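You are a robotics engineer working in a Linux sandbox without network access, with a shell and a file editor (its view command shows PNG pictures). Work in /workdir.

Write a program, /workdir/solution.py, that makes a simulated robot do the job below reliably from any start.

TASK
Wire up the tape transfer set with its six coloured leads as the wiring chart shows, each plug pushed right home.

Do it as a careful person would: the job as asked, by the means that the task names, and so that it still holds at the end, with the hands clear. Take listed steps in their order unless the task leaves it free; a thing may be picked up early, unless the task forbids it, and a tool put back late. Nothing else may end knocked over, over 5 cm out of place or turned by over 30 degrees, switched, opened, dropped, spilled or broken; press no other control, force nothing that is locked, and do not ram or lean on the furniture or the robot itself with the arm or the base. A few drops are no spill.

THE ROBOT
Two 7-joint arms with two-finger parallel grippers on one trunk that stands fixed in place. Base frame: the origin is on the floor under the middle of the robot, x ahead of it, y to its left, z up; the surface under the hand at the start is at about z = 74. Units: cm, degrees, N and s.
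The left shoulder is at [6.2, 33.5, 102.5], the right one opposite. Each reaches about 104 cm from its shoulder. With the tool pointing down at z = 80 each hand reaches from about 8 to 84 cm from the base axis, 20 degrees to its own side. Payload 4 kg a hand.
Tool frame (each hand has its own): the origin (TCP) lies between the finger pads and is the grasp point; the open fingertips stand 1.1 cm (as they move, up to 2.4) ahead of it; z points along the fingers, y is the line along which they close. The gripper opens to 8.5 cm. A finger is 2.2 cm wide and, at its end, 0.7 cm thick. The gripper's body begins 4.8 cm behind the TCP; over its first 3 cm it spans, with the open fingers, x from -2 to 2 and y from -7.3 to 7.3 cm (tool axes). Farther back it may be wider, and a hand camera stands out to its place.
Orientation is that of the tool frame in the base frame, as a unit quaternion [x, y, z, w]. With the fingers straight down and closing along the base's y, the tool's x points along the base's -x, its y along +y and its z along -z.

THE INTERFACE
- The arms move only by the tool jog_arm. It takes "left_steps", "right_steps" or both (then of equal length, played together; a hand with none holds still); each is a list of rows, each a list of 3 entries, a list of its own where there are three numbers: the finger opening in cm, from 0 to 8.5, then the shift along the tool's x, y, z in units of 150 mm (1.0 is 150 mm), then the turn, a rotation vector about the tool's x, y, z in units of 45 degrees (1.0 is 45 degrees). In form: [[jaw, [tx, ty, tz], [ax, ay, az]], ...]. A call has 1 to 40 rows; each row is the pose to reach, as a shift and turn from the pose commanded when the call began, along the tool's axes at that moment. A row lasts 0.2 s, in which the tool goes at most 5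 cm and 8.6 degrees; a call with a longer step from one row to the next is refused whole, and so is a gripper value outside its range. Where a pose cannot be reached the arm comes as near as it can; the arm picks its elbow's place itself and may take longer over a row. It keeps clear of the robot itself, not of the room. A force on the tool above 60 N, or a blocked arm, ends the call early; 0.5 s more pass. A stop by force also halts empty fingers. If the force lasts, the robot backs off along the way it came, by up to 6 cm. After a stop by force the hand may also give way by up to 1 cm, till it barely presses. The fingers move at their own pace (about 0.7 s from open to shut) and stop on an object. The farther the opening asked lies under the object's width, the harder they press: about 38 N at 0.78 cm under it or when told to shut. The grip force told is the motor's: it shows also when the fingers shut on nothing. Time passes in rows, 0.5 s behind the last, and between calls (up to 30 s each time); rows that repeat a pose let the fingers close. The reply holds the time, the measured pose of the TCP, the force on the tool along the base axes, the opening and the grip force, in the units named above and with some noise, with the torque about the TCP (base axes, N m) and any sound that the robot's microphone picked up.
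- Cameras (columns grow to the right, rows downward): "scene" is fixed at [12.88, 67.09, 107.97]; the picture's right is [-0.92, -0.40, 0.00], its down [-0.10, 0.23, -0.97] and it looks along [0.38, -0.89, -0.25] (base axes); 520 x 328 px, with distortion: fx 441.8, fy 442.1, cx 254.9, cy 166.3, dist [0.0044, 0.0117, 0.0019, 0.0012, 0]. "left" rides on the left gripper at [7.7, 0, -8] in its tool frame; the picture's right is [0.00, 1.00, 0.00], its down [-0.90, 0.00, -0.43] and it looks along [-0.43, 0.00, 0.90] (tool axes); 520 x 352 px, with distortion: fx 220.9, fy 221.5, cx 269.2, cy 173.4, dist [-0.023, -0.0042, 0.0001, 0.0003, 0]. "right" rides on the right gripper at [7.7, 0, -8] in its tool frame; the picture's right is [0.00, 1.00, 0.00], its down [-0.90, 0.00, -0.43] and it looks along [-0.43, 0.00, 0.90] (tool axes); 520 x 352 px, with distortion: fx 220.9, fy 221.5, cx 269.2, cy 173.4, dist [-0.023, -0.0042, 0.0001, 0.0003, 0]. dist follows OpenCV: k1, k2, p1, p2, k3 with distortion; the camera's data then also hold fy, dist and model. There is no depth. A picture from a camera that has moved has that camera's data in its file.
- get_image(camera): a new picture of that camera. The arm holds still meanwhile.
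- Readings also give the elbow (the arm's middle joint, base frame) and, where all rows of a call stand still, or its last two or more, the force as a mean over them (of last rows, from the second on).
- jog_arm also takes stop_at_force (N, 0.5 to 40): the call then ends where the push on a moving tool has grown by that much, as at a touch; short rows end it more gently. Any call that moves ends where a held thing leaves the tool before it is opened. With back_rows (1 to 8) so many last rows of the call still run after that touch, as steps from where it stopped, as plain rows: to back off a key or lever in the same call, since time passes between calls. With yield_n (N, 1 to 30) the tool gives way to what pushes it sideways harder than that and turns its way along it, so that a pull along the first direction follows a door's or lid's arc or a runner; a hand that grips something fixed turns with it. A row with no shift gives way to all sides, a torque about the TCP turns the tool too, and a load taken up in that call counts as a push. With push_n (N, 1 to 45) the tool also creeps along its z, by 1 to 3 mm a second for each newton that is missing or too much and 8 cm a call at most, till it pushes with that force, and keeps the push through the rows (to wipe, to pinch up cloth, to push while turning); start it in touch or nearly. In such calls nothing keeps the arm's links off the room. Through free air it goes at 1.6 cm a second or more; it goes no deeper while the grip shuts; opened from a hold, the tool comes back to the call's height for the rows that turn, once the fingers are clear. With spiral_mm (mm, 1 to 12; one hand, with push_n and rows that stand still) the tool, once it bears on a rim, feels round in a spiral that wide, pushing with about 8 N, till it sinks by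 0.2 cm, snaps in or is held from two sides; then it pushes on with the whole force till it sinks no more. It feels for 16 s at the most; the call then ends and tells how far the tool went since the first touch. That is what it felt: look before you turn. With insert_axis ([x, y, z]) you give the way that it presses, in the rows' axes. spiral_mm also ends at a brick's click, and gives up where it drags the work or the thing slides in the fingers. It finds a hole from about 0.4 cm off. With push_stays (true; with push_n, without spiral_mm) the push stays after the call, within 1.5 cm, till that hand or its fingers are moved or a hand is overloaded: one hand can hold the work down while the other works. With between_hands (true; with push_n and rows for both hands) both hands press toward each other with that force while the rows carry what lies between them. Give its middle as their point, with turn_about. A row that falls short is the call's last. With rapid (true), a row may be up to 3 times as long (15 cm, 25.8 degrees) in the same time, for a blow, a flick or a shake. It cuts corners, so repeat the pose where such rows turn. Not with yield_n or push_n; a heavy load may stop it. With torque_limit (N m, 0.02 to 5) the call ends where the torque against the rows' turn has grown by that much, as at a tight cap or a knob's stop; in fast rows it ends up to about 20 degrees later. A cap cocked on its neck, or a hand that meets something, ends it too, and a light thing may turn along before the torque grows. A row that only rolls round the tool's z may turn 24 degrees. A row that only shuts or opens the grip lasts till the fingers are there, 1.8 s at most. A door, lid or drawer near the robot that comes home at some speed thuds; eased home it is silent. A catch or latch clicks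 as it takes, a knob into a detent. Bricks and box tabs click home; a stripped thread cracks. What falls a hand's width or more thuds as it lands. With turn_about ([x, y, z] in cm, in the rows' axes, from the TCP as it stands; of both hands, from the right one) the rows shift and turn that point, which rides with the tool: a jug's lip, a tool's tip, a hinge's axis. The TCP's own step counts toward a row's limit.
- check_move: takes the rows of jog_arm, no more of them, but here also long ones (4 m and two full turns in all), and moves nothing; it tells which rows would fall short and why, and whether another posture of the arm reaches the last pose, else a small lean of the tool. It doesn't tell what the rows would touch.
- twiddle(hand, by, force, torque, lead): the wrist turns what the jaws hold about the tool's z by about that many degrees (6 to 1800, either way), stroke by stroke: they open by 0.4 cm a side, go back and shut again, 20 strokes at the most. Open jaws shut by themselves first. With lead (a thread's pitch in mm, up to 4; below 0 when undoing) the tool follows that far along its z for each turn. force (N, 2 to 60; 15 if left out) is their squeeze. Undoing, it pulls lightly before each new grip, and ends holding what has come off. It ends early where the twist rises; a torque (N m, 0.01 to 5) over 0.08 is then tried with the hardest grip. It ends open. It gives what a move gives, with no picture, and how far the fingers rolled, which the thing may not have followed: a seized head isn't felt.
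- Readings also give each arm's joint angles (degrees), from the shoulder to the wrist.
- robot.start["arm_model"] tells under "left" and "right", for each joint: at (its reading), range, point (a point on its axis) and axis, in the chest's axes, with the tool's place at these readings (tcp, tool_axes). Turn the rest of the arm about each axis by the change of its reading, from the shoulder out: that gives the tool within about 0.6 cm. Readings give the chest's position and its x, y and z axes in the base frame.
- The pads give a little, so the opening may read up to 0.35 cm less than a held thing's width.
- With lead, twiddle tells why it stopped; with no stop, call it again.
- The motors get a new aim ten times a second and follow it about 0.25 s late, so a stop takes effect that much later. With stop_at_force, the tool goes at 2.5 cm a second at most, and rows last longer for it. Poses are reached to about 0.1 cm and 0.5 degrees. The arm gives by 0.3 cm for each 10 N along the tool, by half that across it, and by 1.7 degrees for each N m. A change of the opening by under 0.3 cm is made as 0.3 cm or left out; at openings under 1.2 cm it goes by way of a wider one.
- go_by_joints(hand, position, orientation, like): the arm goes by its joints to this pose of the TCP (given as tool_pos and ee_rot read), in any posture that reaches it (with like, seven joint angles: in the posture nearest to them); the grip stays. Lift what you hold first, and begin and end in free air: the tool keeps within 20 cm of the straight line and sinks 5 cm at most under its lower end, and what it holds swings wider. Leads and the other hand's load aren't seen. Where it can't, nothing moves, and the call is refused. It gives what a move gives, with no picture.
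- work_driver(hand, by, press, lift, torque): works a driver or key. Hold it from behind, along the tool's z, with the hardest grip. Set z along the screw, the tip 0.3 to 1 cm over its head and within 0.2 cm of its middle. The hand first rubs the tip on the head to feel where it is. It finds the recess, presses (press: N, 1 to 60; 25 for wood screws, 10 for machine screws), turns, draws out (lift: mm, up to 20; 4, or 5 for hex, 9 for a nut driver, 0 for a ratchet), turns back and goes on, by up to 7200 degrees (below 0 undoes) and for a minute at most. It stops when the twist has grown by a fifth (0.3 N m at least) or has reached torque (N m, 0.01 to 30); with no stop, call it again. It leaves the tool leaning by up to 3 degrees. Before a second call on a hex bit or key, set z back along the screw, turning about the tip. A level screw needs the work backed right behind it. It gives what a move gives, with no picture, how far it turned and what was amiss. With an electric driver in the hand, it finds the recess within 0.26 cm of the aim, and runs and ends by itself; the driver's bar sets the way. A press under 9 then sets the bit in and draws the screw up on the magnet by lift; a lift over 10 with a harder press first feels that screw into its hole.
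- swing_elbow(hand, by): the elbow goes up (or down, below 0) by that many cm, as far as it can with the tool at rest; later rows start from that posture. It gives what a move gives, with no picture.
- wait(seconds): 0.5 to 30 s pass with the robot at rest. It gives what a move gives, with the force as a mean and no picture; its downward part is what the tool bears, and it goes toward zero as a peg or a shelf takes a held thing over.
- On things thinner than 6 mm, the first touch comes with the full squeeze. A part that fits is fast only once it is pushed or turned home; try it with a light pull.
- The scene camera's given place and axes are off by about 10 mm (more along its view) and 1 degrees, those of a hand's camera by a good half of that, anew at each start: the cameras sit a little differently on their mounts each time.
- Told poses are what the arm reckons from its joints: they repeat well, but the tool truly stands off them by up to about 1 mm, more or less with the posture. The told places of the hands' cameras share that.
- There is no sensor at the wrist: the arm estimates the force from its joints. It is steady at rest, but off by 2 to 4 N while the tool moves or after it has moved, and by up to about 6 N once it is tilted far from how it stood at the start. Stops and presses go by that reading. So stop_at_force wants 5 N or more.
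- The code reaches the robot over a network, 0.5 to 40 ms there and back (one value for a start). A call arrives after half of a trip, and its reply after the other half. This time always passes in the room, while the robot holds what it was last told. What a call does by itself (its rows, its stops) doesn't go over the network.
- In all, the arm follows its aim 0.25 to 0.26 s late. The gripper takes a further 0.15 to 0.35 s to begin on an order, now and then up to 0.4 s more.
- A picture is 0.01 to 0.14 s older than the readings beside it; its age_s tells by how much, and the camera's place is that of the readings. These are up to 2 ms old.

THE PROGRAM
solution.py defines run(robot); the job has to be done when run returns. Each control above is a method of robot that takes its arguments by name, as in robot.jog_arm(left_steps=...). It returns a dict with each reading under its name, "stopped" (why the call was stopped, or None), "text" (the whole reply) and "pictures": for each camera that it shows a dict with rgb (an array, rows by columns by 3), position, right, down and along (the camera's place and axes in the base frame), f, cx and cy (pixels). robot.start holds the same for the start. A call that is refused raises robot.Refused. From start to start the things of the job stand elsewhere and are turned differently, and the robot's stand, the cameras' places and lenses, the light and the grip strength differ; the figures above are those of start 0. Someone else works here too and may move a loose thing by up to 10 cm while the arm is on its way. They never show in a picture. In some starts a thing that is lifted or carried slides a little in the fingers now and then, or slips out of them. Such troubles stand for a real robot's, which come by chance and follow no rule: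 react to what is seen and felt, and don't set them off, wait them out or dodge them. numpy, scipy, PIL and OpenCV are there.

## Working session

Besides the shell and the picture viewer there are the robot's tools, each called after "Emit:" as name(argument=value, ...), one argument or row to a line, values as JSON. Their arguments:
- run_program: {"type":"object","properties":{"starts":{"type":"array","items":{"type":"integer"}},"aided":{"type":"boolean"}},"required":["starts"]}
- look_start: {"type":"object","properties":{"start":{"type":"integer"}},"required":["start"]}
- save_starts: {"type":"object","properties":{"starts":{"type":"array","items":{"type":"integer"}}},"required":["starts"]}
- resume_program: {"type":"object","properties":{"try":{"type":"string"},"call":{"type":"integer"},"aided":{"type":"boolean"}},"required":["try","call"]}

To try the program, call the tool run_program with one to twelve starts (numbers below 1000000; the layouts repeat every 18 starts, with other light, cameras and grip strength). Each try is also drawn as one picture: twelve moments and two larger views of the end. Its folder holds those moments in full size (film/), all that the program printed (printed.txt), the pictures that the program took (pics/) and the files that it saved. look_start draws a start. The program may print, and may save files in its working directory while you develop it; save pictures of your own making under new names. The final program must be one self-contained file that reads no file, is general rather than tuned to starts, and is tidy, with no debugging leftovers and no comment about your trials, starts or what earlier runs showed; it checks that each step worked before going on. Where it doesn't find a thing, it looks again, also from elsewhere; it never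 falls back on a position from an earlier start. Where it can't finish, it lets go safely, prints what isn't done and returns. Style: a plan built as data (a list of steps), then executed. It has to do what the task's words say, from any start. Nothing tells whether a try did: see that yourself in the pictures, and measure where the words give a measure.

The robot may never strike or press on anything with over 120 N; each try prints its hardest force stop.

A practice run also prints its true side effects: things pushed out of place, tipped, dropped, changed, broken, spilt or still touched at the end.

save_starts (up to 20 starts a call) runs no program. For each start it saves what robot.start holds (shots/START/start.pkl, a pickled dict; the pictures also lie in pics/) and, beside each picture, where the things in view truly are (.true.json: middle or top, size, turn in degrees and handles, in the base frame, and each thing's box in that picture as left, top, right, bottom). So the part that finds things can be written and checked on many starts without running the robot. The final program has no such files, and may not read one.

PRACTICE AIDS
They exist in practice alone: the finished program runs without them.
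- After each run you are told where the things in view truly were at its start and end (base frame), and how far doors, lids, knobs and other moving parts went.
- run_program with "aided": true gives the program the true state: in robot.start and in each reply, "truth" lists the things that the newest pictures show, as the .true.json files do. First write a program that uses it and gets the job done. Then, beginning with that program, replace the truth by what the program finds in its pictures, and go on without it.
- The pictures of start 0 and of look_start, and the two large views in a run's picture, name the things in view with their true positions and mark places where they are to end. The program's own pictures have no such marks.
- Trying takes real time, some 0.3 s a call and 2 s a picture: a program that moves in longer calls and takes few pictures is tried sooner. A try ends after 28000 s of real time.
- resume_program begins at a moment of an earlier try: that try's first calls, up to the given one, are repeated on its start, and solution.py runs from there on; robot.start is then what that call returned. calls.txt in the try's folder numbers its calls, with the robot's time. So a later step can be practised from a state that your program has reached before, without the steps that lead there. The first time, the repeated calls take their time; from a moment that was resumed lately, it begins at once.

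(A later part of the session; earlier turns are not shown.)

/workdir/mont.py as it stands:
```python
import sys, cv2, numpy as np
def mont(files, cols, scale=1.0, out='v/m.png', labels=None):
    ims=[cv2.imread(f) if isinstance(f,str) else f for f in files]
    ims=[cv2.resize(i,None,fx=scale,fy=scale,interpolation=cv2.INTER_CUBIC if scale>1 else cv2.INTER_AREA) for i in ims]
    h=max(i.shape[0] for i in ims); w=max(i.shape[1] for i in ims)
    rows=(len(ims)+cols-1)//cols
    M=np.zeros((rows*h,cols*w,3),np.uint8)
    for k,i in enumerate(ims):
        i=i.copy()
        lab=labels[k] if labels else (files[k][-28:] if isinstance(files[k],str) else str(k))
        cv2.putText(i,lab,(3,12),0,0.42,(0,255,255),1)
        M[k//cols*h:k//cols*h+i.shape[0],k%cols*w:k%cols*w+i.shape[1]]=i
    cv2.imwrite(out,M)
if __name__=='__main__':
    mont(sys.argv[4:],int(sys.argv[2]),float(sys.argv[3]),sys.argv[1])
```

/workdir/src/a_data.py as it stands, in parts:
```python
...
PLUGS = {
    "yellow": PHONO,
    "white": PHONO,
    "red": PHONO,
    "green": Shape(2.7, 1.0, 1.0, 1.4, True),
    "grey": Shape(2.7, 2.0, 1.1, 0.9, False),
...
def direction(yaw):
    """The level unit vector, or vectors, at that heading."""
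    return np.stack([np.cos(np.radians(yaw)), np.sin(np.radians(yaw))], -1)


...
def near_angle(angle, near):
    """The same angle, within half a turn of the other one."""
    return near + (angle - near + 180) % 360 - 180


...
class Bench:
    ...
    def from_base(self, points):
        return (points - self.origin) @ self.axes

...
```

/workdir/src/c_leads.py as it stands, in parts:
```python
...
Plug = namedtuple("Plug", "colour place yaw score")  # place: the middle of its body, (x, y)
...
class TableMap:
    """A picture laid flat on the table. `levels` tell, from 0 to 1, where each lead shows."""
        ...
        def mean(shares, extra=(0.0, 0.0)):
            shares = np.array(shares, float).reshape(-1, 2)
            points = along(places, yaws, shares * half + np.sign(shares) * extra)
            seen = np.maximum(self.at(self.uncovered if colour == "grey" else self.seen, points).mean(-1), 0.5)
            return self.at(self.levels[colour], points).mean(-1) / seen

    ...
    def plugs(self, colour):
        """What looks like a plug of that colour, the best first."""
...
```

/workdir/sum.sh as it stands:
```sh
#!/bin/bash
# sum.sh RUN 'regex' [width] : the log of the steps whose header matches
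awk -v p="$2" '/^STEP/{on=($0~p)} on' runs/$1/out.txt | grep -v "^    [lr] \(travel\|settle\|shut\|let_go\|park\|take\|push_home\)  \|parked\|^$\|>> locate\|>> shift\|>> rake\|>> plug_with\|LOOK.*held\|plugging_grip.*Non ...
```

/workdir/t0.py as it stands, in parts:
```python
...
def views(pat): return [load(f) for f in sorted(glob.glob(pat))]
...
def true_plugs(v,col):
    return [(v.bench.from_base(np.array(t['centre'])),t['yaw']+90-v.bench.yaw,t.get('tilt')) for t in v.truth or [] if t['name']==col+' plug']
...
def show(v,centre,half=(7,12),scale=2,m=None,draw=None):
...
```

```bash
cd /workdir && cat > tilt.py <<'E'
from t0 import *
run,col,a,b=sys.argv[1],sys.argv[2],int(sys.argv[3]),int(sys.argv[4])
last=None
for v in views('runs/%s/snap_*'%run):
    n=int(v.file.split('snap_')[1][:3])
    if a<=n<=b:
        s=' | '.join('%s %s t%s sz%s f%s'%(v.bench.from_base(np.array(t['centre'])).round(1),round(t['yaw']+90),t.get('tilt'),t['size'],t.get('foot_top_z')) for t in v.truth or [] if t['name']==col+' plug')
        if s!=last: print(n,v.name,s)
        last=s
E
python tilt.py 017_start208 grey 100 230 | cut -c1-220 | head -50; python tilt.py 017_start209 grey 88 200 | cut -c1-220 | head -40
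```

```text
100 hover [-10.  -26.4  74.5] 90 t90 sz[2.0, 1.1, 4.6] f[74.0, 75.1] | [-19.4 -73.4  74.5] 254 t90 sz[2.0, 1.1, 4.6] f[74.0, 75.1]
101 held [ -3.  -23.6  78. ] 0 t91 sz[2.0, 1.1, 4.6] f[77.4, 78.6] | [-19.4 -62.8  74.5] -88 t90 sz[2.0, 1.1, 4.6] f[74.0, 75.1]
102 map_from [ -1.3 -23.6  78. ] 0 t90 sz[2.0, 1.1, 4.6] f[77.4, 78.6] | [-19.4 -62.4  74.5] -89 t90 sz[2.0, 1.1, 4.6] f[74.0, 75.1]
105 map_from [ -1.3 -23.6  78. ] 0 t91 sz[2.0, 1.1, 4.6] f[77.4, 78.6] | [-19.4 -62.2  74.5] 267 t90 sz[2.0, 1.1, 4.6] f[74.0, 75.1]
108 held [ -1.3 -23.6  78. ] 0 t91 sz[2.0, 1.1, 4.6] f[77.4, 78.6] | [-19.7 -60.6  74.5] -86 t90 sz[2.0, 1.1, 4.6] f[74.0, 75.1]
109 map_from [ -1.3 -23.6  78. ] 0 t91 sz[2.0, 1.1, 4.6] f[77.4, 78.6] | [-19.7 -60.6  74.5] -87 t90 sz[2.0, 1.1, 4.6] f[74.0, 75.1]
112 held [ -1.3 -23.6  78. ] 0 t91 sz[2.0, 1.1, 4.6] f[77.4, 78.6] | [-19.6 -60.9  74.5] 261 t90 sz[2.0, 1.1, 4.6] f[74.0, 75.1]
113 map_from [ -1.3 -23.6  78. ] 0 t91 sz[2.0, 1.1, 4.6] f[77.4, 78.6] | [-19.5 -60.8  74.5] 259 t90 sz[2.0, 1.1, 4.6] f[74.0, 75.1]
116 held [ -1.3 -23.6  78. ] 0 t91 sz[2.0, 1.1, 4.6] f[77.4, 78.6] | [ -3.6 -40.5  78. ] -1 t90 sz[2.0, 1.1, 4.6] f[77.4, 78.6]
117 map_from [ -1.3 -23.6  78. ] 0 t91 sz[2.0, 1.1, 4.6] f[77.4, 78.6] | [-19.7 -60.7  75. ] -87 t71 sz[2.0, 1.1, 4.6] f[73.7, 76.2]
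120 held [ -1.3 -23.6  78. ] 0 t91 sz[2.0, 1.1, 4.6] f[77.4, 78.6] | [-20.4 -58.   75.1] -70 t65 sz[2.0, 1.1, 4.6] f[73.6, 76.5]
121 map_from [ -1.3 -23.6  78. ] 0 t91 sz[2.0, 1.1, 4.6] f[77.4, 78.6] | [-20.4 -58.1  75.1] -72 t65 sz[2.0, 1.1, 4.6] f[73.6, 76.6]
124 held [ -1.3 -23.6  78. ] 0 t91 sz[2.0, 1.1, 4.6] f[77.4, 78.6] | [-20.4 -58.3  75. ] -67 t69 sz[2.0, 1.1, 4.6] f[73.7, 76.3]
125 map_from [ -1.3 -23.6  78. ] 0 t91 sz[2.0, 1.1, 4.6] f[77.4, 78.6] | [-20.4 -58.3  75. ] -67 t70 sz[2.0, 1.1, 4.6] f[73.7, 76.3]
128 held [ -1.3 -23.6  78. ] 0 t91 sz[2.0, 1.1, 4.6] f[77.4, 78.6] | [ -3.1 -40.5  78.5] 0 t70 sz[2.0, 1.1, 4.6] f[77.2, 79.8]
129 map_from [ -1.3 -23.6  78. ] 0 t91 sz[2.0, 1.1, 4.6] f[77.4, 78.6] | [-20.8 -58.1  75.2] -66 t72 sz[2.0, 1.1, 4.6] f[73.7, 76.7]
132 map_from [ -1.3 -23.6  78. ] 0 t91 sz[2.0, 1.1, 4.6] f[77.4, 78.6] | [-20.9 -58.1  75.2] -66 t72 sz[2.0, 1.1, 4.6] f[73.7, 76.7]
135 held [ -1.3 -23.6  78. ] 0 t91 sz[2.0, 1.1, 4.6] f[77.4, 78.6] | [ -3.5 -40.5  78.7] -4 t71 sz[2.0, 1.1, 4.6] f[77.2, 80.2]
136 map_from [ -1.3 -23.6  78. ] 0 t91 sz[2.0, 1.1, 4.6] f[77.4, 78.6] | [-21.1 -58.   75.2] -63 t73 sz[2.0, 1.1, 4.6] f[73.7, 76.6]
139 held [ -1.3 -23.6  78. ] 0 t91 sz[2.0, 1.1, 4.6] f[77.4, 78.6] | [ -3.2 -40.5  78.6] -3 t72 sz[2.0, 1.1, 4.6] f[77.2, 80.0]
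140 map_from [ -1.3 -23.6  78. ] 0 t91 sz[2.0, 1.1, 4.6] f[77.4, 78.6] | [-21.7 -57.5  75.2] -62 t71 sz[2.0, 1.1, 4.6] f[73.7, 76.7]
143 map_from [ -1.3 -23.6  78. ] 0 t91 sz[2.0, 1.1, 4.6] f[77.4, 78.6] | [-21.7 -57.5  75.2] -63 t71 sz[2.0, 1.1, 4.6] f[73.7, 76.7]
146 map_from [ -1.3 -23.6  78. ] 0 t91 sz[2.0, 1.1, 4.6] f[77.4, 78.6] | [-21.9 -57.6  75.2] -65 t71 sz[2.0, 1.1, 4.6] f[73.7, 76.7]
152 map_from [ -1.3 -23.6  78. ] 0 t91 sz[2.0, 1.1, 4.6] f[77.4, 78.6] | [-22.  -57.6  75.2] -66 t71 sz[2.0, 1.1, 4.6] f[73.7, 76.8]
158 map_from [ -1.3 -23.6  78. ] 0 t91 sz[2.0, 1.1, 4.6] f[77.4, 78.6] | [-22.1 -57.6  75.2] -66 t71 sz[2.0, 1.1, 4.6] f[73.7, 76.8]
160 map_from [ -1.3 -23.6  78. ] 0 t91 sz[2.0, 1.1, 4.6] f[77.4, 78.6] | [-23.8 -53.   75.4] -66 t72 sz[2.0, 1.1, 4.6] f[73.7, 77.0]
180 map_from [ -1.3 -23.6  78. ] 0 t91 sz[2.0, 1.1, 4.6] f[77.4, 78.6] | [-23.7 -53.   75.4] -66 t72 sz[2.0, 1.1, 4.6] f[73.7, 77.0]
183 map_from [ -1.3 -23.6  78. ] 0 t91 sz[2.0, 1.1, 4.6] f[77.4, 78.6] | [-23.7 -53.2  75.4] -67 t72 sz[2.0, 1.1, 4.6] f[73.7, 77.0]
189 map_from [ -1.3 -23.6  78. ] 0 t91 sz[2.0, 1.1, 4.6] f[77.4, 78.6] | [-23.7 -53.3  75.4] -67 t72 sz[2.0, 1.1, 4.6] f[73.7, 77.0]
197 map_from [ -1.3 -23.6  78. ] 0 t91 sz[2.0, 1.1, 4.6] f[77.4, 78.6] | [-22.  -54.2  75.3] -62 t72 sz[2.0, 1.1, 4.6] f[73.7, 77.0]
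206 map_from [ -1.3 -23.6  78. ] 0 t91 sz[2.0, 1.1, 4.6] f[77.4, 78.6] | [-22.  -54.3  75.4] -63 t72 sz[2.0, 1.1, 4.6] f[73.7, 77.0]
88 hover [-14.  -66.2  74.5] 199 t90 sz[2.0, 1.1, 4.6] f[74.0, 75.1] | [-20.  -77.3  75.3] 236 t84 sz[2.0, 1.1, 4.6] f[73.9, 76.6]
97 map_from [-14.5 -65.6  74.5] 206 t90 sz[2.0, 1.1, 4.6] f[74.0, 75.1] | [-19.7 -77.   75.2] 240 t84 sz[2.0, 1.1, 4.6] f[73.9, 76.6]
104 map_from [-15.4 -65.5  74.5] 205 t90 sz[2.0, 1.1, 4.6] f[74.0, 75.1] | [-19.4 -76.7  75.2] 246 t85 sz[2.0, 1.1, 4.6] f[73.9, 76.5]
106 map_from [-11.2 -69.2  74.5] 181 t90 sz[2.0, 1.1, 4.6] f[74.0, 75.1] | [-18.  -77.4  75.1] 226 t86 sz[2.0, 1.1, 4.6] f[73.9, 76.2]
109 map_from [ -9.6 -75.5  74.5] 150 t90 sz[2.0, 1.1, 4.6] f[74.0, 75.1] | [-16.2 -78.8  74.9] 216 t89 sz[2.0, 1.1, 4.6] f[74.0, 75.9]
116 map_from [ -9.6 -75.4  74.5] 150 t90 sz[2.0, 1.1, 4.6] f[74.0, 75.1] | [-16.2 -78.7  75. ] 216 t88 sz[2.0, 1.1, 4.6] f[74.0, 76.1]
119 held [ -9.6 -75.4  74.6] 150 t90 sz[2.0, 1.1, 4.6] f[74.0, 75.1] | [-16.3 -78.7  75.1] 216 t89 sz[2.0, 1.1, 4.6] f[74.0, 76.2]
120 map_from [ -9.6 -75.4  74.6] 150 t90 sz[2.0, 1.1, 4.6] f[74.0, 75.1] | [-16.3 -78.7  75.1] 216 t89 sz[2.0, 1.1, 4.6] f[74.0, 76.1]
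127 map_from [ -9.6 -75.4  74.6] 150 t90 sz[2.0, 1.1, 4.6] f[74.0, 75.1] | [-16.2 -78.8  75.1] 217 t89 sz[2.0, 1.1, 4.6] f[74.0, 76.2]
141 map_from [ -9.6 -75.4  74.6] 150 t90 sz[2.0, 1.1, 4.6] f[74.0, 75.1] | [-16.1 -78.8  75.1] 217 t89 sz[2.0, 1.1, 4.6] f[74.0, 76.2]
148 map_from [ -9.6 -75.4  74.6] 151 t90 sz[2.0, 1.1, 4.6] f[74.0, 75.1] | [-16.1 -78.9  75.1] 218 t89 sz[2.0, 1.1, 4.6] f[74.0, 76.2]
155 map_from [ -9.6 -75.4  74.6] 151 t90 sz[2.0, 1.1, 4.6] f[74.0, 75.1] | [-16.  -79.   75.1] 219 t89 sz[2.0, 1.1, 4.6] f[74.0, 76.2]
162 map_from [ -9.5 -75.3  74.6] 151 t90 sz[2.0, 1.1, 4.6] f[74.0, 75.1] | [-15.9 -79.   75.1] 220 t89 sz[2.0, 1.1, 4.6] f[74.0, 76.2]
169 map_from [ -9.5 -75.3  74.6] 151 t90 sz[2.0, 1.1, 4.6] f[74.0, 75.1] | [-15.8 -79.1  75.1] 221 t89 sz[2.0, 1.1, 4.6] f[74.0, 76.2]
175 map_from [-12.2 -71.7  74.6] 163 t90 sz[2.0, 1.1, 4.6] f[74.0, 75.1] | [-17.3 -78.9  75.3] 225 t85 sz[2.0, 1.1, 4.6] f[73.9, 76.6]
179 map_from [-11.6 -71.1  74.5] 162 t90 sz[2.0, 1.1, 4.6] f[74.0, 75.1] | [-17.  -76.3  74.6] 227 t86 sz[2.0, 1.1, 4.6] f[73.9, 75.4]
182 held [-16.1 -55.3  74.9] -7 t90 sz[2.0, 1.1, 4.6] f[74.0, 75.8] | [ -3.  -40.7  78. ] 0 t90 sz[2.0, 1.1, 4.6] f[77.5, 78.6]
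183 map_from [-16.1 -55.   75. ] -5 t90 sz[2.0, 1.1, 4.6] f[74.0, 75.9] | [ -1.4 -40.6  78. ] 0 t91 sz[2.0, 1.1, 4.6] f[77.4, 78.6]
191 held [-17.8 -53.   74.9] -22 t89 sz[2.0, 1.1, 4.6] f[74.0, 75.9] | [ -1.4 -40.6  78. ] 1 t90 sz[2.0, 1.1, 4.6] f[77.4, 78.6]
192 map_from [-17.9 -53.   74.9] -22 t89 sz[2.0, 1.1, 4.6] f[74.0, 75.9] | [ -1.4 -40.6  78. ] 1 t90 sz[2.0, 1.1, 4.6] f[77.4, 78.6]
195 map_from [-17.8 -53.   74.9] -23 t90 sz[2.0, 1.1, 4.6] f[74.0, 75.9] | [ -1.4 -40.6  78. ] 1 t90 sz[2.0, 1.1, 4.6] f[77.4, 78.6]
198 held [-17.8 -53.   74.9] -23 t89 sz[2.0, 1.1, 4.6] f[74.0, 75.9] | [ -1.4 -40.6  78. ] 1 t90 sz[2.0, 1.1, 4.6] f[77.4, 78.6]
```

```bash
cd /workdir && cat > hov.py <<'E'
# errors of the close look and of the hover look against the truth
from t0 import *
import re
R=[]
for d in sorted(glob.glob('runs/%s*'%sys.argv[1])):
    for b in open(d+'/out.txt').read().split('\nSTEP ')[1:]:
        m=re.search(r'LOOK (\d+) hover\n\s+hover \[.*Plug\((\w+), \[\s*(\S+)\s+(\S+)\s*\], (\S+), (\S+)\)\] ->',b)
        if not m: continue
        n,col=int(m.group(1)),m.group(2); x,y,yaw,sc=map(float,m.groups()[2:])
        v=views(d+'/snap_%03d*'%n)[0]; T=TableMap(v,v.bench); p=np.array([x,y])
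        S=[s for s in T.plugs(col) if np.linalg.norm(s.place-p)<2]
        tr=[t for t in true_plugs(v,col) if np.linalg.norm(t[0][:2]-p)<2]
        u=direction(yaw); w=direction(yaw+90)
        s=S[0] if S else Plug(col,p*np.nan,np.nan,0)
        t=tr[0] if tr else (np.full(3,np.nan),np.nan,np.nan)
        R.append((v.tag,col,sc,s.score,(p-t[0][:2])@u,(s.place-t[0][:2])@u,(p-t[0][:2])@w,(s.place-t[0][:2])@w,near_angle(yaw-t[1],0),near_angle(s.yaw-t[1],0),(s.place-p)@u,(s.place-p)@w,t[0][2]))
pickle.dump(R,open('hov.pkl','wb'))
for col in PLUGS:
    A=np.array([r[2:] for r in R if r[1]==col]); med=np.nanmedian(A,0)
    print(col,len(A),'med',med,'\n      mad',1.48*np.nanmedian(abs(A-med),0))
    for r in R:
        if r[1]==col and (abs(r[10])>.3 or abs(r[4]-med[2])>.35 or abs(r[5]-med[3])>.35): print('   ',r[0],np.array(r[2:]))
E
timeout 550 python hov.py 017 2>&1 | grep -v Warn | cut -c1-160 | head -80
```

```text
yellow 31 med [ 0.99  0.95  0.03  0.19  0.05 -0.03  0.8   1.07  0.15 -0.06 74.6 ] 
      mad [0.01 0.05 0.07 0.07 0.08 0.1  1.46 1.44 0.11 0.16 0.  ]
    200_077_hover [ 1.    0.91 -0.09  0.24  0.05 -0.12  0.96  1.24  0.32 -0.17 74.6 ]
    208_083_hover [ 0.99  0.91 -0.05  0.32 -0.05 -0.01  0.86  1.45  0.37  0.04 74.6 ]
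white 28 med [ 0.95  0.84  0.05  0.26  0.06 -0.    0.19 -0.28  0.23 -0.06 74.6 ] 
      mad [0.06 0.19 0.06 0.15 0.05 0.15 1.02 1.79 0.13 0.22 0.  ]
    200_081_hover [ 0.97  0.77 -0.09  0.39  0.07 -0.02  1.36  1.37  0.48 -0.09 74.6 ]
    201_052_hover [ 0.98  0.97 -0.04  0.29  0.11 -0.22 -0.38 -1.39  0.34 -0.33 74.6 ]
    201_064_hover [ 0.92  0.76  0.11  0.45  0.01  0.1   1.56  1.62  0.34  0.09 74.6 ]
    208_064_hover [ 1.    0.99  0.03  0.37  0.07 -0.08  1.43  1.7   0.34 -0.15 74.6 ]
    208_072_hover [ 0.96  0.81  0.09  0.6  -0.09 -0.   -1.94 -0.45  0.51  0.09 74.6 ]
    209_054_hover [ 0.95  0.97 -0.05  0.28  0.14  0.09 -0.11 -1.42  0.32 -0.05 74.6 ]
    23_062_hover [ 1.    0.65  0.07  1.24  0.05  0.02 -0.82  1.3   1.17 -0.04 74.6 ]
    27_077_hover [ 0.82  0.71  0.06  0.38 -0.01  0.08 -1.91 -1.91  0.32  0.09 74.6 ]
    30_062_hover [ 0.93  0.73  0.05  0.36  0.08  0.1   1.21  1.15  0.31  0.02 74.6 ]
red 30 med [ 0.99  0.91  0.04  0.16  0.03 -0.09  0.06 -0.39  0.15 -0.12 74.6 ] 
      mad [0.   0.07 0.07 0.09 0.07 0.12 1.17 1.98 0.08 0.16 0.  ]
    200_085_hover [ 0.97  0.83 -0.09  0.21  0.02 -0.14  1.49  1.8   0.31 -0.16 74.6 ]
    208_050_hover [ 0.99  0.96  0.05  0.36  0.08 -0.19 -0.47 -0.78  0.31 -0.27 74.6 ]
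    208_076_hover [ 0.99  0.84 -0.01  0.33 -0.09 -0.09  1.15  0.79  0.33 -0.   74.6 ]
green 48 med [ 0.98  0.96 -0.19 -0.12  0.02 -0.03 -0.48 -0.68  0.05 -0.01 74.5 ] 
      mad [0.01 0.03 0.07 0.09 0.07 0.13 0.88 0.93 0.11 0.14 0.  ]
    200_140_hover [ 0.99  0.93 -0.27  0.09  0.08 -0.03 -3.41 -3.19  0.36 -0.11 74.6 ]
    201_135_hover [ 0.98  0.99 -0.02  0.63  0.02  0.1   0.27  0.13  0.65  0.08 75.5 ]
grey 94 med [ 0.87  0.8   0.11  0.27 -0.01 -0.03  0.42  0.67  0.16 -0.02 74.5 ] 
      mad [0.07 0.18 0.1  0.23 0.06 0.12 2.37 2.44 0.23 0.1  0.  ]
    200_113_hover [ 0.85  0.89  0.17 -0.1  -0.04 -0.21  0.5   1.43 -0.27 -0.17 74.5 ]
    200_116_hover [ 0.81  0.86  0.17 -0.2  -0.06 -0.21 -1.23 -0.48 -0.37 -0.15 74.5 ]
    200_119_hover [ 0.77  0.89  0.09 -0.1  -0.06 -0.19  3.01 -0.36 -0.19 -0.13 74.5 ]
    201_106_hover [ 0.71  0.39 -0.03  0.9  -0.11 -0.24  0.08 -0.96  0.94 -0.13 74.5 ]
    208_034_hover [ 0.71  0.9   0.9   1.17 -0.01  0.02 -3.79 -1.72  0.27  0.03 74.5 ]
    208_100_hover [ 0.6   0.98  0.49  0.36 -0.04 -0.16 -1.85 -0.04 -0.13 -0.11 74.5 ]
    208_115_hover [ 0.8   0.84  0.05  0.85 -0.03  0.01 -0.96 -1.68  0.8   0.04 74.5 ]
    208_134_hover [ 0.78  0.43  0.45  0.78 -0.06 -0.07  3.44  2.08  0.33 -0.01 75.2 ]
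    208_138_hover [ 0.83  0.46  0.54  0.59 -0.1  -0.1   1.34  1.23  0.06  0.01 75.2 ]
    208_145_hover [ 0.84  0.44  0.45  0.67 -0.1  -0.08  3.39  1.82  0.22  0.02 75.2 ]
    208_148_hover [ 0.82  0.44  0.37  0.86  0.01  0.01  2.68  3.06  0.49 -0.   75.2 ]
    208_154_hover [ 0.83  0.46  0.35  0.85  0.01 -0.    4.31  3.52  0.51 -0.01 75.2 ]
    208_157_hover [ 0.81  0.51  0.31  0.88 -0.07 -0.03  3.48  3.41  0.57  0.04 75.2 ]
    208_162_hover [ 0.89  0.32  0.21  1.29  0.04 -0.03 10.13  7.18  1.08 -0.07 75.4 ]
    208_172_hover [ 0.87  0.35  0.2   1.97  0.02 -0.04  9.66  7.18  1.77 -0.07 75.4 ]
    208_179_hover [ 0.89  0.57  0.21  0.85  0.06 -0.01  9.76  9.6   0.64 -0.07 75.4 ]
    208_182_hover [ 0.9   0.35  0.2   1.18 -0.06 -0.05  8.84  7.3   0.97  0.01 75.4 ]
    208_185_hover [ 0.92  0.36  0.17  1.99 -0.05 -0.11  8.77  6.63  1.82 -0.07 75.4 ]
    208_188_hover [ 0.9   0.57  0.21  0.87 -0.03 -0.09  8.14  8.61  0.65 -0.06 75.4 ]
    208_191_hover [ 0.87  0.34  0.23  2.02 -0.05 -0.1   7.72  7.62  1.8  -0.05 75.4 ]
    208_194_hover [ 0.91  0.33  0.23  2.06 -0.03 -0.09  8.35  6.83  1.83 -0.06 75.4 ]
    208_199_hover [ 0.89  0.38  0.2   1.83 -0.01 -0.12  8.03  6.85  1.63 -0.11 75.3 ]
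    208_202_hover [ 0.89  0.39  0.16  1.95 -0.02 -0.08  8.02  7.29  1.79 -0.06 75.3 ]
    208_205_hover [ 0.91  0.58  0.16  0.87 -0.03 -0.04  8.18  8.28  0.7  -0.01 75.3 ]
    208_208_hover [ 0.94  0.4   0.12  1.61 -0.04 -0.08  7.87  6.68  1.48 -0.04 75.4 ]
    208_211_hover [ 0.9   0.41  0.17  1.27 -0.03 -0.04  6.93  7.4   1.1  -0.   75.4 ]
    209_147_hover [ 0.97  0.77  0.15  0.54  0.05  0.16  0.89  1.01  0.4   0.1  75.1 ]
    209_161_hover [ 0.98  0.78  0.1   0.48 -0.01  0.11  0.91  0.66  0.39  0.12 75.1 ]
    209_168_hover [ 0.98  0.79  0.17  0.52  0.07  0.17  0.92  0.79  0.36  0.1  75.1 ]
    23_024_hover [ 0.7   0.66  0.09  0.46  0.11 -0.08 -1.2  -2.38  0.37 -0.19 74.6 ]
    27_033_hover [ 0.71  0.78 -0.06  0.76  0.05  0.06 -0.09 -0.99  0.82  0.01 74.5 ]
    27_128_hover [ 0.51  0.73  0.61  0.31 -0.06 -0.1   0.43  3.05 -0.3  -0.04 74.5 ]
    27_131_hover [ 0.66  0.99  0.43  0.08 -0.02  0.12 -2.48  0.64 -0.34  0.14 74.5 ]
    27_146_hover [ 0.76  0.79 -0.12  0.5  -0.    0.02 -1.75 -1.09  0.62  0.02 74.5 ]
    30_136_hover [ 0.82  0.58 -0.04  0.31 -0.04 -0.05  1.58  2.75  0.36 -0.01 74.7 ]
blue 49 med [ 0.99  0.95  0.04  0.17  0.06 -0.15 -0.09 -0.3   0.07 -0.05 74.4 ] 
      mad [0.01 0.05 0.02 0.14 0.04 0.06 1.07 1.59 0.08 0.18 0.  ]
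    208_022_hover [1.   0.96  nan  nan  nan  nan  nan  nan 0.33 0.01  nan]
```

```bash
cd /workdir && ./sum.sh 017_start209 'pull_aside grey n=[0-3] ' 230 | head -60;  awk '/^STEP/{on=($0~/plug_in white left n=0/)} on' runs/017_start208/out.txt | grep "push_home\|plug_with" | cut -c1-190 | head -20
```

```text
STEP pull_aside grey n=0 t 69.3
L14  loose_plugs [., grey, right] -> [Plug(grey, [-6.51 -50.3 ], -94.68, 0.79)]
L15  loose_plugs [., grey, right] -> [Plug(grey, [-6.59 -50.33], -94.13, 0.78)]
 < locate [0, grey, right] -> Plug(grey, [-6.59 -50.33], -94.13, 0.78)
 hindrance [Plug(grey, [-6.59 -50.33], -94.13, 0.78)] -> cord
 carrying_grip [Plug(grey, [-6.59 -50.33], -94.13, 0.78), right, 0.45] -> None
 < shift [Plug(grey, [-6.59 -50.33], -94.13, 0.78), [-12. -76.], 0] -> None
AGAIN pull_aside grey 0 took 5
STEP pull_aside grey n=1 t 148.4
L22  loose_plugs [., grey, right] -> []
L23  loose_plugs [., grey, right] -> []
L24  loose_plugs [., grey, right] -> []
L25  loose_plugs [., grey, right] -> []
L26  loose_plugs [., grey, None] -> [Plug(grey, [-3.34 -1.92], 87.44, 0.71)]
L27  loose_plugs [., grey, None] -> [Plug(grey, [-3.48 -2.08], 88.93, 0.84)]
 < locate [1, grey, right] -> Plug(grey, [-3.48 -2.08], 88.93, 0.84)
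 hindrance [Plug(grey, [-3.48 -2.08], 88.93, 0.84)] -> nothing
 carrying_grip [Plug(grey, [-3.48 -2.08], 88.93, 0.84), right, 0.00] -> None
 cord_grip [., grey, right, arr(13, 2), arr(13,)] -> None
 r rake [-3.07 -6.77 78.54 -90. 0. 20. ] e [0.1 -0.1 0.36 -0.27 -0.29 0.12] F [1.6 -0.9 -0.1] w 0.0 q t 172.3
 r rake [-3.07 -6.77 76.54 -90. 0. 20. ] e [-0.05 0.06 -0.03 -0.27 -0.29 0.12] F [1. -0.1 0.2] w 0.0 q t 175.3
 r rake [-12.5 -6.77 76.55 -90. 0. 12. ] e [0.01 0.05 0.04 0.02 -0.07 -0.07] F [0.8 1.1 -1.7] w 0.0 q t 180.8
 r rake [-12. -6.77 82.55 -90. 0. 12. ] e [-0.01 0.02 -0. 0.02 -0.07 -0.07] F [1.1 -0.4 -0.8] w 0.0 q t 182.3
 < rake [Plug(grey, [-3.48 -2.08], 88.93, 0.84), 0] -> True
 < shift [Plug(grey, [-3.48 -2.08], 88.93, 0.84), [-12. -76.], 1] -> None
AGAIN pull_aside grey 1 took 34
STEP pull_aside grey n=2 t 182.3
L28  loose_plugs [., grey, right] -> []
L29  loose_plugs [., grey, right] -> []
L30  loose_plugs [., grey, right] -> []
L31  loose_plugs [., grey, right] -> []
L32  loose_plugs [., grey, None] -> [Plug(grey, [-12.51 -2.59], 88.26, 0.43)]
L33  loose_plugs [., grey, None] -> [Plug(grey, [-12.85 -2.58], 92.83, 0.98)]
 < locate [2, grey, right] -> Plug(grey, [-12.85 -2.58], 92.83, 0.98)
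 hindrance [Plug(grey, [-12.85 -2.58], 92.83, 0.98)] -> cord
 carrying_grip [Plug(grey, [-12.85 -2.58], 92.83, 0.98), right, 0.45] -> Grip(right, [-12.84 -2.88 76.85 -267.17 0. 0. ], 3.00, 2.00)
 cord_grip [., grey, right, arr(40, 2), arr(40,)] -> Grip(right, [-12.57 -6.67 76.4 -87.17 0. 0. ], 1.50, 0.45)
 laying_pose [Plug(grey, [-12.85 -2.58], 92.83, 0.98), Grip(right, [-12.84 -2.88 76.85 -267.17 0. 0. ], 3.00, 2.00), [-12.85 -76. ]] -> None
 laying_pose [Plug(grey, [-12.85 -2.58], 92.83, 0.98), Grip(right, [-12.57 -6.67 76.4 -87.17 0. 0. ], 1.50, 0.45), [-12.85 -76. ]] -> [-14.09 -66.29 76.4 -177.17 0. 0. ]
 hover [Grip(right, [-12.57 -6.67 76.4 -87.17 0. 0. ], 1.50, 0.45), None] -> Grip(right, [-12.57 -6.67 76.4 -87.17 0. 0. ], 1.50, 0.45)
 take [Grip(right, [-12.57 -6.67 76.4 -87.17 0. 0. ], 1.50, 0.45)] -> True
 r drag [-14.09 -66.29 78.9 -177.17 0. 0. ] e [-0.03 -0.03 -0.05 0.09 -0. -0.11] F [0.5 1.9 -0.8] w 0.32 q t 242.9
 r lay_down [-14.09 -66.29 76.55 -177.17 0. 0. ] e [0.04 -0.05 -0.05 0.2 -0. -0.11] F [0.5 1.4 -1.2] w 0.32 q t 244.6
 < shift [Plug(grey, [-12.85 -2.58], 92.83, 0.98), [-12.85 -76. ], 2] -> None
AGAIN pull_aside grey 2 took 66
STEP pull_aside grey n=3 t 248.7
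L34  loose_plugs [., grey, right] -> [Plug(grey, [-5.41 -51.22], -67.69, 0.64), Plug(grey, [-9.78 -65.81], 4.45, 0.62)]
L35  loose_plugs [., grey, right] -> [Plug(grey, [-9.85 -66.23], 3.14, 0.74), Plug(grey, [-5.5 -51.4], -71.97, 0.57)]
 < locate [3, grey, right] -> Plug(grey, [-5.5 -51.4], -71.97, 0.57)
 hindrance [Plug(grey, [-5.5 -51.4], -71.97, 0.57)] -> cord
 carrying_grip [Plug(grey, [-5.5 -51.4], -71.97, 0.57), right, 0.45] -> None
 cord_grip [., grey, right, arr(13, 2), arr(13,)] -> Grip(right, [-7.01 -47.24 76.53 -67.97 8. 0. ], 1.50, 0.45)
 laying_pose [Plug(grey, [-5.5 -51.4], -71.97, 0.57), Grip(right, [-7.01 -47.24 76.53 -67.97 8. 0. ], 1.50, 0.45), [-12. -76.]] -> [-19.38 -73.59 76.53 -82.97 8. 0. ]
 hover [Grip(right, [-7.01 -47.24 76.53 -67.97 8. 0. ], 1.50, 0.45), None] -> Grip(right, [-7.01 -47.24 76.53 -67.97 8. 0. ], 1.50, 0.45)
 take [Grip(right, [-7.01 -47.24 76.53 -67.97 8. 0. ], 1.50, 0.45)] -> True
 r drag [-19.38 -73.59 79.03 -82.97 8. 0. ] e [-0.06 0.04 0.01 -0.09 0.05 0.08] F [1.5 1.8 -0.5] w 0.32 q t 287.5
 r lay_down [-19.38 -73.59 76.68 -82.97 8. 0. ] e [-0.07 0.03 0.07 -0.09 0.05 0.08] F [1.4 1.5 0.1] w 0.32 q t 289.1
 < shift [Plug(grey, [-5.5 -51.4], -71.97, 0.57), [-12. -76.], 3] -> None
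AGAIN pull_aside grey 3 took 45
>> plug_with [Grip(left, [-30.25   6.4   76.53  91.6    8.     0.  ], 2.20, 1.20), white, left]
    l plug_with  [-3.93 -3.4  82.21  0.    8.    0.  ] e [0.01 0.08 0.04 0.21 0.14 0.1 ] F [-1.4 -1.3  0.5] w 1.2 q   t 347.4
    l plug_with  [-3.43 -3.4  80.01  0.    8.    0.  ] e [ 0.02  0.13 -0.03  0.21  0.02  0.1 ] F [-2.5  0.5  0.9] w 1.2 q   t 348.7
    l push_home  [-2.83 -3.4  80.01  0.    8.    0.  ] e [-0.01  0.01 -0.03  0.21  0.02  0.1 ] F [-1.9 -1.4  1.3] w 1.2 q   t 351.1
    l push_home  [-2.58 -3.45 80.05 -0.15  7.98 -0.07] e [ 0.01 -0.04  0.04 -0.23 -0.42 -0.02] F [-1.3 -0.7 -0.2] w 1.2 q   t 352.2
    l push_home  [-2.33 -3.49 80.04  0.11  8.29 -0.  ] e [-0.21 -0.16 -0.04  0.1  -0.6   0.1 ] F [-6.  -0.3  0.7] w 1.2 q   t 353.4
    l push_home  [-2.08 -3.51 80.06 -0.04  8.51 -0.07] e [-0.47 -0.12 -0.07  0.12 -0.6  -0.05] F [-8.8  0.2  1.4] w 1.2 q   t 354.5
    l push_home  [-1.83 -3.52 80.11 -0.09  8.57  0.01] e [-0.7  -0.11 -0.1   0.19 -1.    0.1 ] F [-15.5   1.5   4.5] w 1.2 q   t 355.6
    l push_home  [-1.58 -3.49 80.24 -0.16  8.87 -0.06] e [-0.95 -0.12 -0.23 -0.32 -1.42  0.09] F [-17.7   2.4   2.2] w 1.2 q   t 356.7
    l push_home  [-1.33 -3.43 80.31  0.17  9.26 -0.08] e [-1.21 -0.19 -0.31 -0.31 -1.69  0.09] F [-20.5   1.7   2.5] w 1.2 q   t 357.8
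    l push_home  [-1.08 -3.4  80.38  0.27  9.56 -0.09] e [-1.45 -0.24 -0.37 -0.29 -2.11  0.09] F [-25.9   1.9   4.2] w 1.2 q   t 358.9
    l push_home  [-0.83 -3.36 80.51  0.29  9.94 -0.09] e [-1.69 -0.27 -0.51 -0.52 -2.61  0.33] F [-30.6   2.2   4. ] w 1.2 q   t 360.1
    l push_home  [-0.58 -3.3  80.63  0.45 10.41 -0.26] e [-1.85 -0.33 -0.67 -0.49 -2.73  0.03] F [-31.3  -0.4   1.5] w 1.2 q   t 361.2
    l push_home  [-0.33 -3.33 80.67  0.48 10.63 -0.1 ] e [-1.91 -0.32 -0.75 -0.5  -2.95  0.1 ] F [-32.1   1.1   0.4] w 1.2 q   t 362.3
    l push_home  [-0.08 -3.31 80.68  0.5  10.85 -0.1 ] e [-1.85 -0.33 -0.8  -0.41 -3.06 -0.02] F [-30.9   0.7  -1. ] w 1.15 q   t 363.4
    l push_home  [ 0.17 -3.31 80.65  0.44 11.   -0.01] e [-1.69 -0.32 -0.89 -0.36 -2.86 -0.11] F [-26.2  -0.3  -1.5] w 1.15 q   t 364.5
    l push_home  [ 0.42 -3.33 80.61  0.38 10.9   0.07] e [-1.75 -0.34 -0.88 -0.41 -2.87 -0.19] F [-29.3   0.   -0.1] w 1.15 q   t 365.6
   push_home [left, [-2.93 -3.4  80.01  0.    8.    0.  ], 0.90] -> False
    l plug_with  [-3.93 -3.4  80.01  0.    8.    0.  ] e [ 0.02 -0.09  0.02  0.08 -0.32 -0.12] F [-1.9 -0.9  0.4] w 1.15 q   t 368.6
    l plug_with  [-30.25   6.4   78.58  91.6    8.     0.  ] e [-0.03 -0.01  0.02  0.1  -0.21  0.21] F [-2.6 -1.3  0. ] w 1.15 q   t 376.6
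```

```bash
cd /workdir && cat pushes.py | head -30; cat > pushes2.py <<'E'
import re,glob,sys,numpy as np
np.set_printoptions(precision=2,suppress=True,linewidth=200)
num=lambda s:np.array(s.split(),float)
R={}
for d in sorted(sum((glob.glob('runs/%s*'%a) for a in sys.argv[1:]),[])):
    for b in open(d+'/out.txt').read().split('\nSTEP ')[1:]:
        m=re.search(r'   push_home \[\w+, \[(.*?)\], \S+\] -> (\w+)',b)
        if not m: continue
        col=b.split()[1]; f=num(m.group(1)); ok=m.group(2)=='True'
        rows=[(num(a)+num(e)-f,num(F)) for a,e,F in re.findall(r'[lr] push_home \w* *\[(.*?)\] e \[(.*?)\] F \[(.*?)\]',b)]
        P=np.array([r[0] for r in rows]); F=np.array([r[1] for r in rows]); Fx=-(F[:,0]-F[0,0])
        k=np.argmax(Fx>4) if (Fx>4).any() else len(Fx)-1
        R.setdefault((col,ok),[]).append([P[k,0],P[k,1],P[k,2],P[max(k-1,0),1],P[max(k-1,0),2],P[-1,0],Fx.max(),len(Fx)])
        if not ok: print(d[5:],col,b.split()[2],np.array(R[col,ok][-1]))
for k in sorted(R):
    if k[1]: A=np.array(R[k]); print(k,len(A),'mean',A.mean(0),'\n    min',A.min(0),'\n    max',A.max(0))
E
python pushes2.py 016 017 | cut -c1-150
```

```text
import re,sys,glob,numpy as np
for d in sorted(glob.glob('runs/%s*'%sys.argv[1])):
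    for b in open(d+'/out.txt').read().split('\nSTEP ')[1:]:
        if '< plug_with' not in b: continue
        ok=not re.search(r'< plug_with.*False',b)
        if ok and len(sys.argv)<3: continue
        L=b.split('\n'); h=L[0].split()
        num=lambda s:[float(x) for x in s.split()]
        rows=lambda nm:[(num(m.group(1)),num(m.group(2)),num(m.group(3)),float(m.group(4)),l) for l in L for m in [re.search(nm+r' +(?:FAIL )?\[(.*?)\] e \[(.*?)\] F \[(.*?)\] w (\S+)',l)] if m]
        T=rows('take'); P=rows('push_home'); look=re.findall(r'LOOK (\d+) (?:held|hover)',b)
        print(d.split('start')[1],*h[1:4],'ok' if ok else 'BAD',L[-2][-4:],'L',*look,'rise',T[2][1][2],'w',T[-1][3],'|',' '.join('%.2f:%.0f,%.0f,%.0f'%(p[0][0]+p[1][0]-P[0][0][0]+.1,*p[2]) for p in P),'w',P[-1][3] if P else '', 'p%.1f'%P[-1][1][4] if P else '')
016_start30 red right [ 0.46 -0.01 -0.21 -0.04 -0.21  1.14 33.2  15.  ]
016_start30 grey right [ 0.34  0.07 -0.06  0.06 -0.04  0.58 33.2  11.  ]
016_start31 grey right [-0.06  0.   -0.15  0.02 -0.12  0.02 26.3   9.  ]
016_start33 grey left [ 0.3  -0.05  0.11 -0.05  0.1   0.59 31.9  12.  ]
016_start33 green right [ 0.15 -0.02 -0.05 -0.01 -0.05  2.14 23.2  11.  ]
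016_start33 green right [ 0.7   0.04  0.02  0.06  0.03  2.16 26.5  14.  ]
016_start34 yellow right [ 0.37 -0.01 -0.05  0.01 -0.1   0.37 -0.    2.  ]
016_start34 blue right [ 0.25 -0.03 -0.13 -0.06 -0.04  0.39 31.6  10.  ]
017_start208 white left [ 0.39 -0.25 -0.01 -0.09  0.08  1.6  30.2  14.  ]
017_start208 grey right [ 1.1   0.01  0.    0.06 -0.01  1.46 10.1   9.  ]
017_start208 grey right [ 0.59 -0.01  0.09 -0.02  0.06  0.98 32.   12.  ]
017_start208 grey right [ 0.96  0.02  0.1   0.02  0.09  1.31 34.3  14.  ]
017_start208 grey right [ 0.8   0.03 -0.02  0.02 -0.06  1.6  29.6  14.  ]
017_start23 green right [ 0.46  0.   -0.06  0.01 -0.01  1.16 32.   13.  ]
017_start30 grey right [ 0.63 -0.09  0.12 -0.07  0.11  1.03 33.2  13.  ]
('blue', True) 44 mean [ 0.35 -0.01 -0.03 -0.02 -0.03  0.98 12.9   7.52] 
    min [ 0.   -0.12 -0.12 -0.09 -0.11  0.62  5.5   5.  ] 
    max [ 0.59  0.05  0.06  0.08  0.08  1.27 30.6  11.  ]
('green', True) 46 mean [ 0.67  0.01 -0.02  0.01 -0.01  1.5  16.28 10.57] 
    min [ 0.33 -0.12 -0.13 -0.11 -0.15  1.24  7.6   8.  ] 
    max [ 1.19  0.09  0.04  0.09  0.04  1.94 27.4  14.  ]
('grey', True) 45 mean [ 0.36 -0.    0.01 -0.01  0.01  1.03 15.89  8.4 ] 
    min [ 0.11 -0.09 -0.07 -0.1  -0.09  0.78 10.6   7.  ] 
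    max [ 0.86  0.12  0.18  0.1   0.14  1.46 22.6  11.  ]
('red', True) 47 mean [ 0.48  0.02  0.    0.02 -0.    1.11 14.74  8.49] 
    min [ 0.15 -0.08 -0.05 -0.08 -0.07  0.79  7.1   6.  ] 
    max [ 0.78  0.1   0.1   0.08  0.1   1.36 24.2  11.  ]
('white', True) 47 mean [ 0.52  0.02  0.    0.01 -0.    1.15 13.88  8.43] 
    min [ 0.21 -0.09 -0.14 -0.09 -0.12  0.81  6.6   6.  ] 
    max [ 1.08  0.1   0.08  0.09  0.06  1.63 21.8  12.  ]
('yellow', True) 47 mean [ 0.48  0.01  0.    0.02 -0.    1.11 15.07  8.62] 
    min [ 0.25 -0.13 -0.24 -0.1  -0.22  0.86  7.7   6.  ] 
    max [ 0.75  0.11  0.13  0.1   0.14  1.32 30.5  14.  ]
```

```bash
cd /workdir && awk '/^STEP/{on=($0~/plug_in grey left n=(3|4|5|9) /)} on' runs/017_start209/out.txt | grep "STEP\| shut\| take" | sed 's/  */ /g' | cut -c1-150 | head -40; awk '/^STEP/{on=($0~/plug_in grey right n=(2|6) /)} on' runs/017_start208/out.txt | grep "STEP\| shut\| take" | sed 's/  */ /g' | cut -c1-150 | head -20
cat > tv.py <<'E'
from t0 import *
# tv.py RUN x y n n n ...
run=sys.argv[1]; x,y=map(float,sys.argv[2:4]); ims=[];lab=[]
for n in sys.argv[4:]:
    v=views('runs/%s/snap_%03d*'%(run,int(n)))[0]; ims.append(show(v,(x,y),(6,8),2)); lab.append(v.tag)
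mont(ims,2,1,'v/m.png',lab)
E
python tv.py 017_start209 -7 -50 15 22 23 24
```

```text
STEP plug_in grey left n=3 t 1032.6
 r take [ -15.86 -78.64 78.03 -145.48 8. 0. ] e [-0. 0.02 0.01 -0.29 -0.09 -0.04] F [ 0.7 1. -1.6] w 3.0 q t 1054.0
 r take [ -15.86 -78.64 77.08 -145.48 8. 0. ] e [-0. -0.01 0.05 -0.29 -0.09 -0.04] F [ 0.4 1.8 -1.6] w 3.0 q t 1055.2
 r take [ -15.86 -78.64 76.33 -145.48 8. 0. ] e [ 0.01 -0.04 0.14 -0.29 -0.09 -0.04] F [0.5 1.7 1.5] w 3.0 q t 1056.5
 r take [ -15.86 -78.64 76.58 -145.48 8. 0. ] e [ 0.03 -0.02 -0.01 -0.29 -0.09 -0.04] F [ 0.7 1.3 -1.2] w 3.0 q t 1057.4
 r shut [ -15.86 -78.64 76.58 -145.48 8. 0. ] e [ 0.04 -0.02 -0.01 -0.29 -0.09 -0.04] F [ 0.7 1.4 -1.2] w 2.6 q t 1058.7
 r shut [ -15.86 -78.64 76.58 -145.48 8. 0. ] e [ 0.03 -0.02 -0.01 -0.29 -0.09 -0.04] F [ 0.5 1.4 -1.1] w 2.24 q t 1059.8
 r shut [ -15.86 -78.64 76.58 -145.48 8. 0. ] e [ 0.04 -0.02 0. -0.29 -0.09 -0.04] F [ 0.5 1.4 -1.2] w 2.24 q t 1061.6
 take [Grip(right, [ -15.86 -78.64 76.53 -145.48 8. 0. ], 3.00, 2.00)] -> False
STEP plug_in grey left n=4 t 1123.2
 r take [ -16.01 -78.63 78.03 -143.93 8. 0. ] e [-0.23 0.1 -0.02 -0.39 0.06 -0.07] F [ 1.6 0.4 -1.2] w 3.0 q t 1146.3
 r take [ -16.01 -78.63 77.08 -143.93 8. 0. ] e [ 0.01 0.02 0. 0.19 0.05 -0.11] F [ 0.5 1.2 -1.2] w 3.0 q t 1148.4
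 r take [ -16.01 -78.63 76.33 -143.93 8. 0. ] e [ 0.01 -0. 0.15 0.2 0.09 0. ] F [0.4 1.7 2.5] w 3.0 q t 1149.7
 r take [ -16.01 -78.63 76.58 -143.93 8. 0. ] e [ 0. -0. -0.01 0.19 0.05 -0.11] F [ 0.8 1.6 -0.9] w 3.0 q t 1150.6
 r shut [ -16.01 -78.63 76.58 -143.93 8. 0. ] e [ 0. -0. 0. 0.19 0.05 -0.11] F [ 0.8 1.6 -0.9] w 2.6 q t 1151.7
 r shut [ -16.01 -78.63 76.58 -143.93 8. 0. ] e [ 0. -0. 0. 0.19 0.05 -0.11] F [ 0.8 1.6 -0.9] w 2.24 q t 1153.1
 r shut [ -16.01 -78.63 76.58 -143.93 8. 0. ] e [ 0. -0. 0. 0.19 0.05 -0.11] F [ 0.6 1.6 -0.8] w 2.24 q t 1154.8
 take [Grip(right, [ -16.01 -78.63 76.53 -143.93 8. 0. ], 3.00, 2.00)] -> False
STEP plug_in grey left n=5 t 1158.9
 r take [ -16.15 -78.84 77.9 -143.74 0. 0. ] e [ 0.06 0.03 -0.04 0.05 -0.29 -0.15] F [ 2.1 2.1 -0.7] w 3.0 q t 1182.4
 r take [ -16.15 -78.84 76.95 -143.74 0. 0. ] e [-0.02 0.07 0.01 0.05 -0.44 0.14] F [2. 1.8 0.7] w 3.0 q t 1186.3
 r take [ -16.15 -78.84 76.2 -143.74 0. 0. ] e [ 0.02 0.05 0.16 0.05 -0.29 0.22] F [2.7 0.6 2.8] w 3.0 q t 1187.6
 r take [ -16.15 -78.84 76.45 -143.74 0. 0. ] e [-0.03 0.1 0.05 0.05 -0.4 0.25] F [ 2.7 0.2 -0.3] w 3.0 q t 1188.5
 r shut [ -16.15 -78.84 76.45 -143.74 -0. 0. ] e [-0.03 0.1 0.04 0.05 -0.4 0.25] F [ 2.6 0.1 -0.2] w 2.6 q t 1189.8
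 r shut [ -16.15 -78.84 76.45 -143.74 -0. 0. ] e [-0.03 0.1 0.04 0.05 -0.4 0.25] F [ 2.6 0.3 -0.6] w 2.24 q t 1191.0
 r shut [ -16.15 -78.84 76.45 -143.74 -0. 0. ] e [-0.03 0.1 0.05 0.05 -0.4 0.25] F [ 2.7 0.3 -0.3] w 2.24 q t 1192.7
 take [Grip(right, [ -16.15 -78.84 76.4 -143.74 0. 0. ], 3.00, 2.00)] -> False
STEP plug_in grey left n=9 t 1308.1
 r take [ -15.82 -78.96 78.03 -140.39 8. 0. ] e [-0.03 -0.04 -0.01 -0.07 0.05 0.03] F [1.3 1.5 0.5] w 3.0 q t 1331.4
 r take [ -15.82 -78.96 77.08 -140.39 8. 0. ] e [-0.05 -0.04 0. -0.08 0.01 -0.08] F [0.7 1.5 0.5] w 3.0 q t 1332.5
 r take [ -15.82 -78.96 76.33 -140.39 8. 0. ] e [-0.03 -0.07 0.15 -0.07 0.05 0.03] F [0.1 1.8 3.8] w 3.0 q t 1333.8
 r take [ -15.82 -78.96 76.58 -140.39 8. 0. ] e [-0.01 -0.07 0. -0.07 0.05 0.03] F [1.2 1.3 0.4] w 3.0 q t 1334.7
 r shut [ -15.82 -78.96 76.58 -140.39 8. 0. ] e [-0.01 -0.08 0.01 -0.07 0.05 0.03] F [1.1 1.2 0.6] w 2.6 q t 1336.0
 r shut [ -15.82 -78.96 76.58 -140.39 8. 0. ] e [-0.01 -0.08 0.01 -0.07 0.05 0.03] F [1. 1.4 0.5] w 2.24 q t 1337.4
 r shut [ -15.82 -78.96 76.58 -140.39 8. 0. ] e [-0.01 -0.08 0.01 -0.07 0.05 0.03] F [0.9 1.3 0.6] w 2.24 q t 1339.1
 take [Grip(right, [ -15.82 -78.96 76.53 -140.39 8. 0. ], 3.00, 2.00)] -> False
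STEP plug_in grey right n=2 t 1148.3
 r take [-20.85 -58.28 77.9 -62.37 0. 0. ] e [-0.03 0.02 0.15 -0.08 -0.12 -0.47] F [0. 1.3 1.3] w 3.0 q t 1159.0
 r take [-20.85 -58.28 76.95 -62.37 0. 0. ] e [-0.01 0.08 -0.07 -0.08 -0.1 -0.06] F [-0.7 1.5 1. ] w 3.0 q t 1161.9
 r take [-20.85 -58.28 76.2 -62.37 0. 0. ] e [-0.01 0.06 0.15 -0.08 -0. 0. ] F [-1.4 1.5 5.9] w 3.0 q t 1163.2
 r take [-20.85 -58.28 76.45 -62.37 0. 0. ] e [-0.02 0.06 -0.03 -0.08 -0.1 -0.06] F [-0.6 1.5 1.1] w 3.0 q t 1164.2
 r shut [-20.85 -58.28 76.45 -62.37 -0. 0. ] e [-0.02 0.06 -0.02 -0.08 -0.1 -0.06] F [-0.9 1.3 1.1] w 2.6 q t 1165.3
 r shut [-20.85 -58.28 76.45 -62.37 -0. 0. ] e [-0.02 0.06 -0.03 -0.08 -0.1 -0.06] F [-0.8 1.5 0.9] w 2.2 q t 1166.6
 r shut [-20.85 -58.28 76.45 -62.37 -0. 0. ] e [-0.02 0.06 -0.02 -0.08 -0.1 -0.06] F [-0.8 1.7 1.2] w 2.2 q t 1168.7
 take [Grip(right, [-20.85 -58.28 76.4 -62.37 0. 0. ], 3.00, 2.00)] -> False
STEP plug_in grey right n=6 t 1314.4
 r take [-22.08 -57.02 78.14 -61.2 24. 0. ] e [ 0.08 0.02 0. 0.25 -0.2 -0.19] F [-1. 1.3 1.9] w 3.0 q t 1324.6
 r take [-22.08 -57.02 77.19 -61.2 24. 0. ] e [-0.04 0.03 -0.02 -0.08 -0.12 -0.22] F [-0.5 1.3 1.8] w 3.0 q t 1326.6
 r take [-22.08 -57.02 76.44 -61.2 24. 0. ] e [ 0. 0.02 0.16 -0.22 -0.02 -0.13] F [-1.1 1.9 6.6] w 3.0 q t 1327.9
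 r take [-22.08 -57.02 76.69 -61.2 24. 0. ] e [ 0.04 0.03 0.02 -0.15 -0.19 -0.11] F [-0.6 1.8 1.9] w 3.0 q t 1328.8
 r shut [-22.08 -57.02 76.69 -61.2 24. 0. ] e [-0.09 -0.01 -0.01 -0.2 -0.22 0.43] F [-0.2 2.1 1.7] w 2.6 q t 1330.2
 r shut [-22.08 -57.02 76.69 -61.2 24. 0. ] e [-0.09 -0. -0.01 -0.2 -0.22 0.43] F [-0.1 2.2 1.7] w 2.2 q t 1331.3
 r shut [-22.08 -57.02 76.69 -61.2 24. 0. ] e [-0.09 -0. 0. -0.2 -0.22 0.43] F [-0.3 2.1 1.8] w 2.2 q t 1333.0
 take [Grip(right, [-22.08 -57.02 76.64 -61.2 24. 0. ], 3.00, 2.00)] -> False
```

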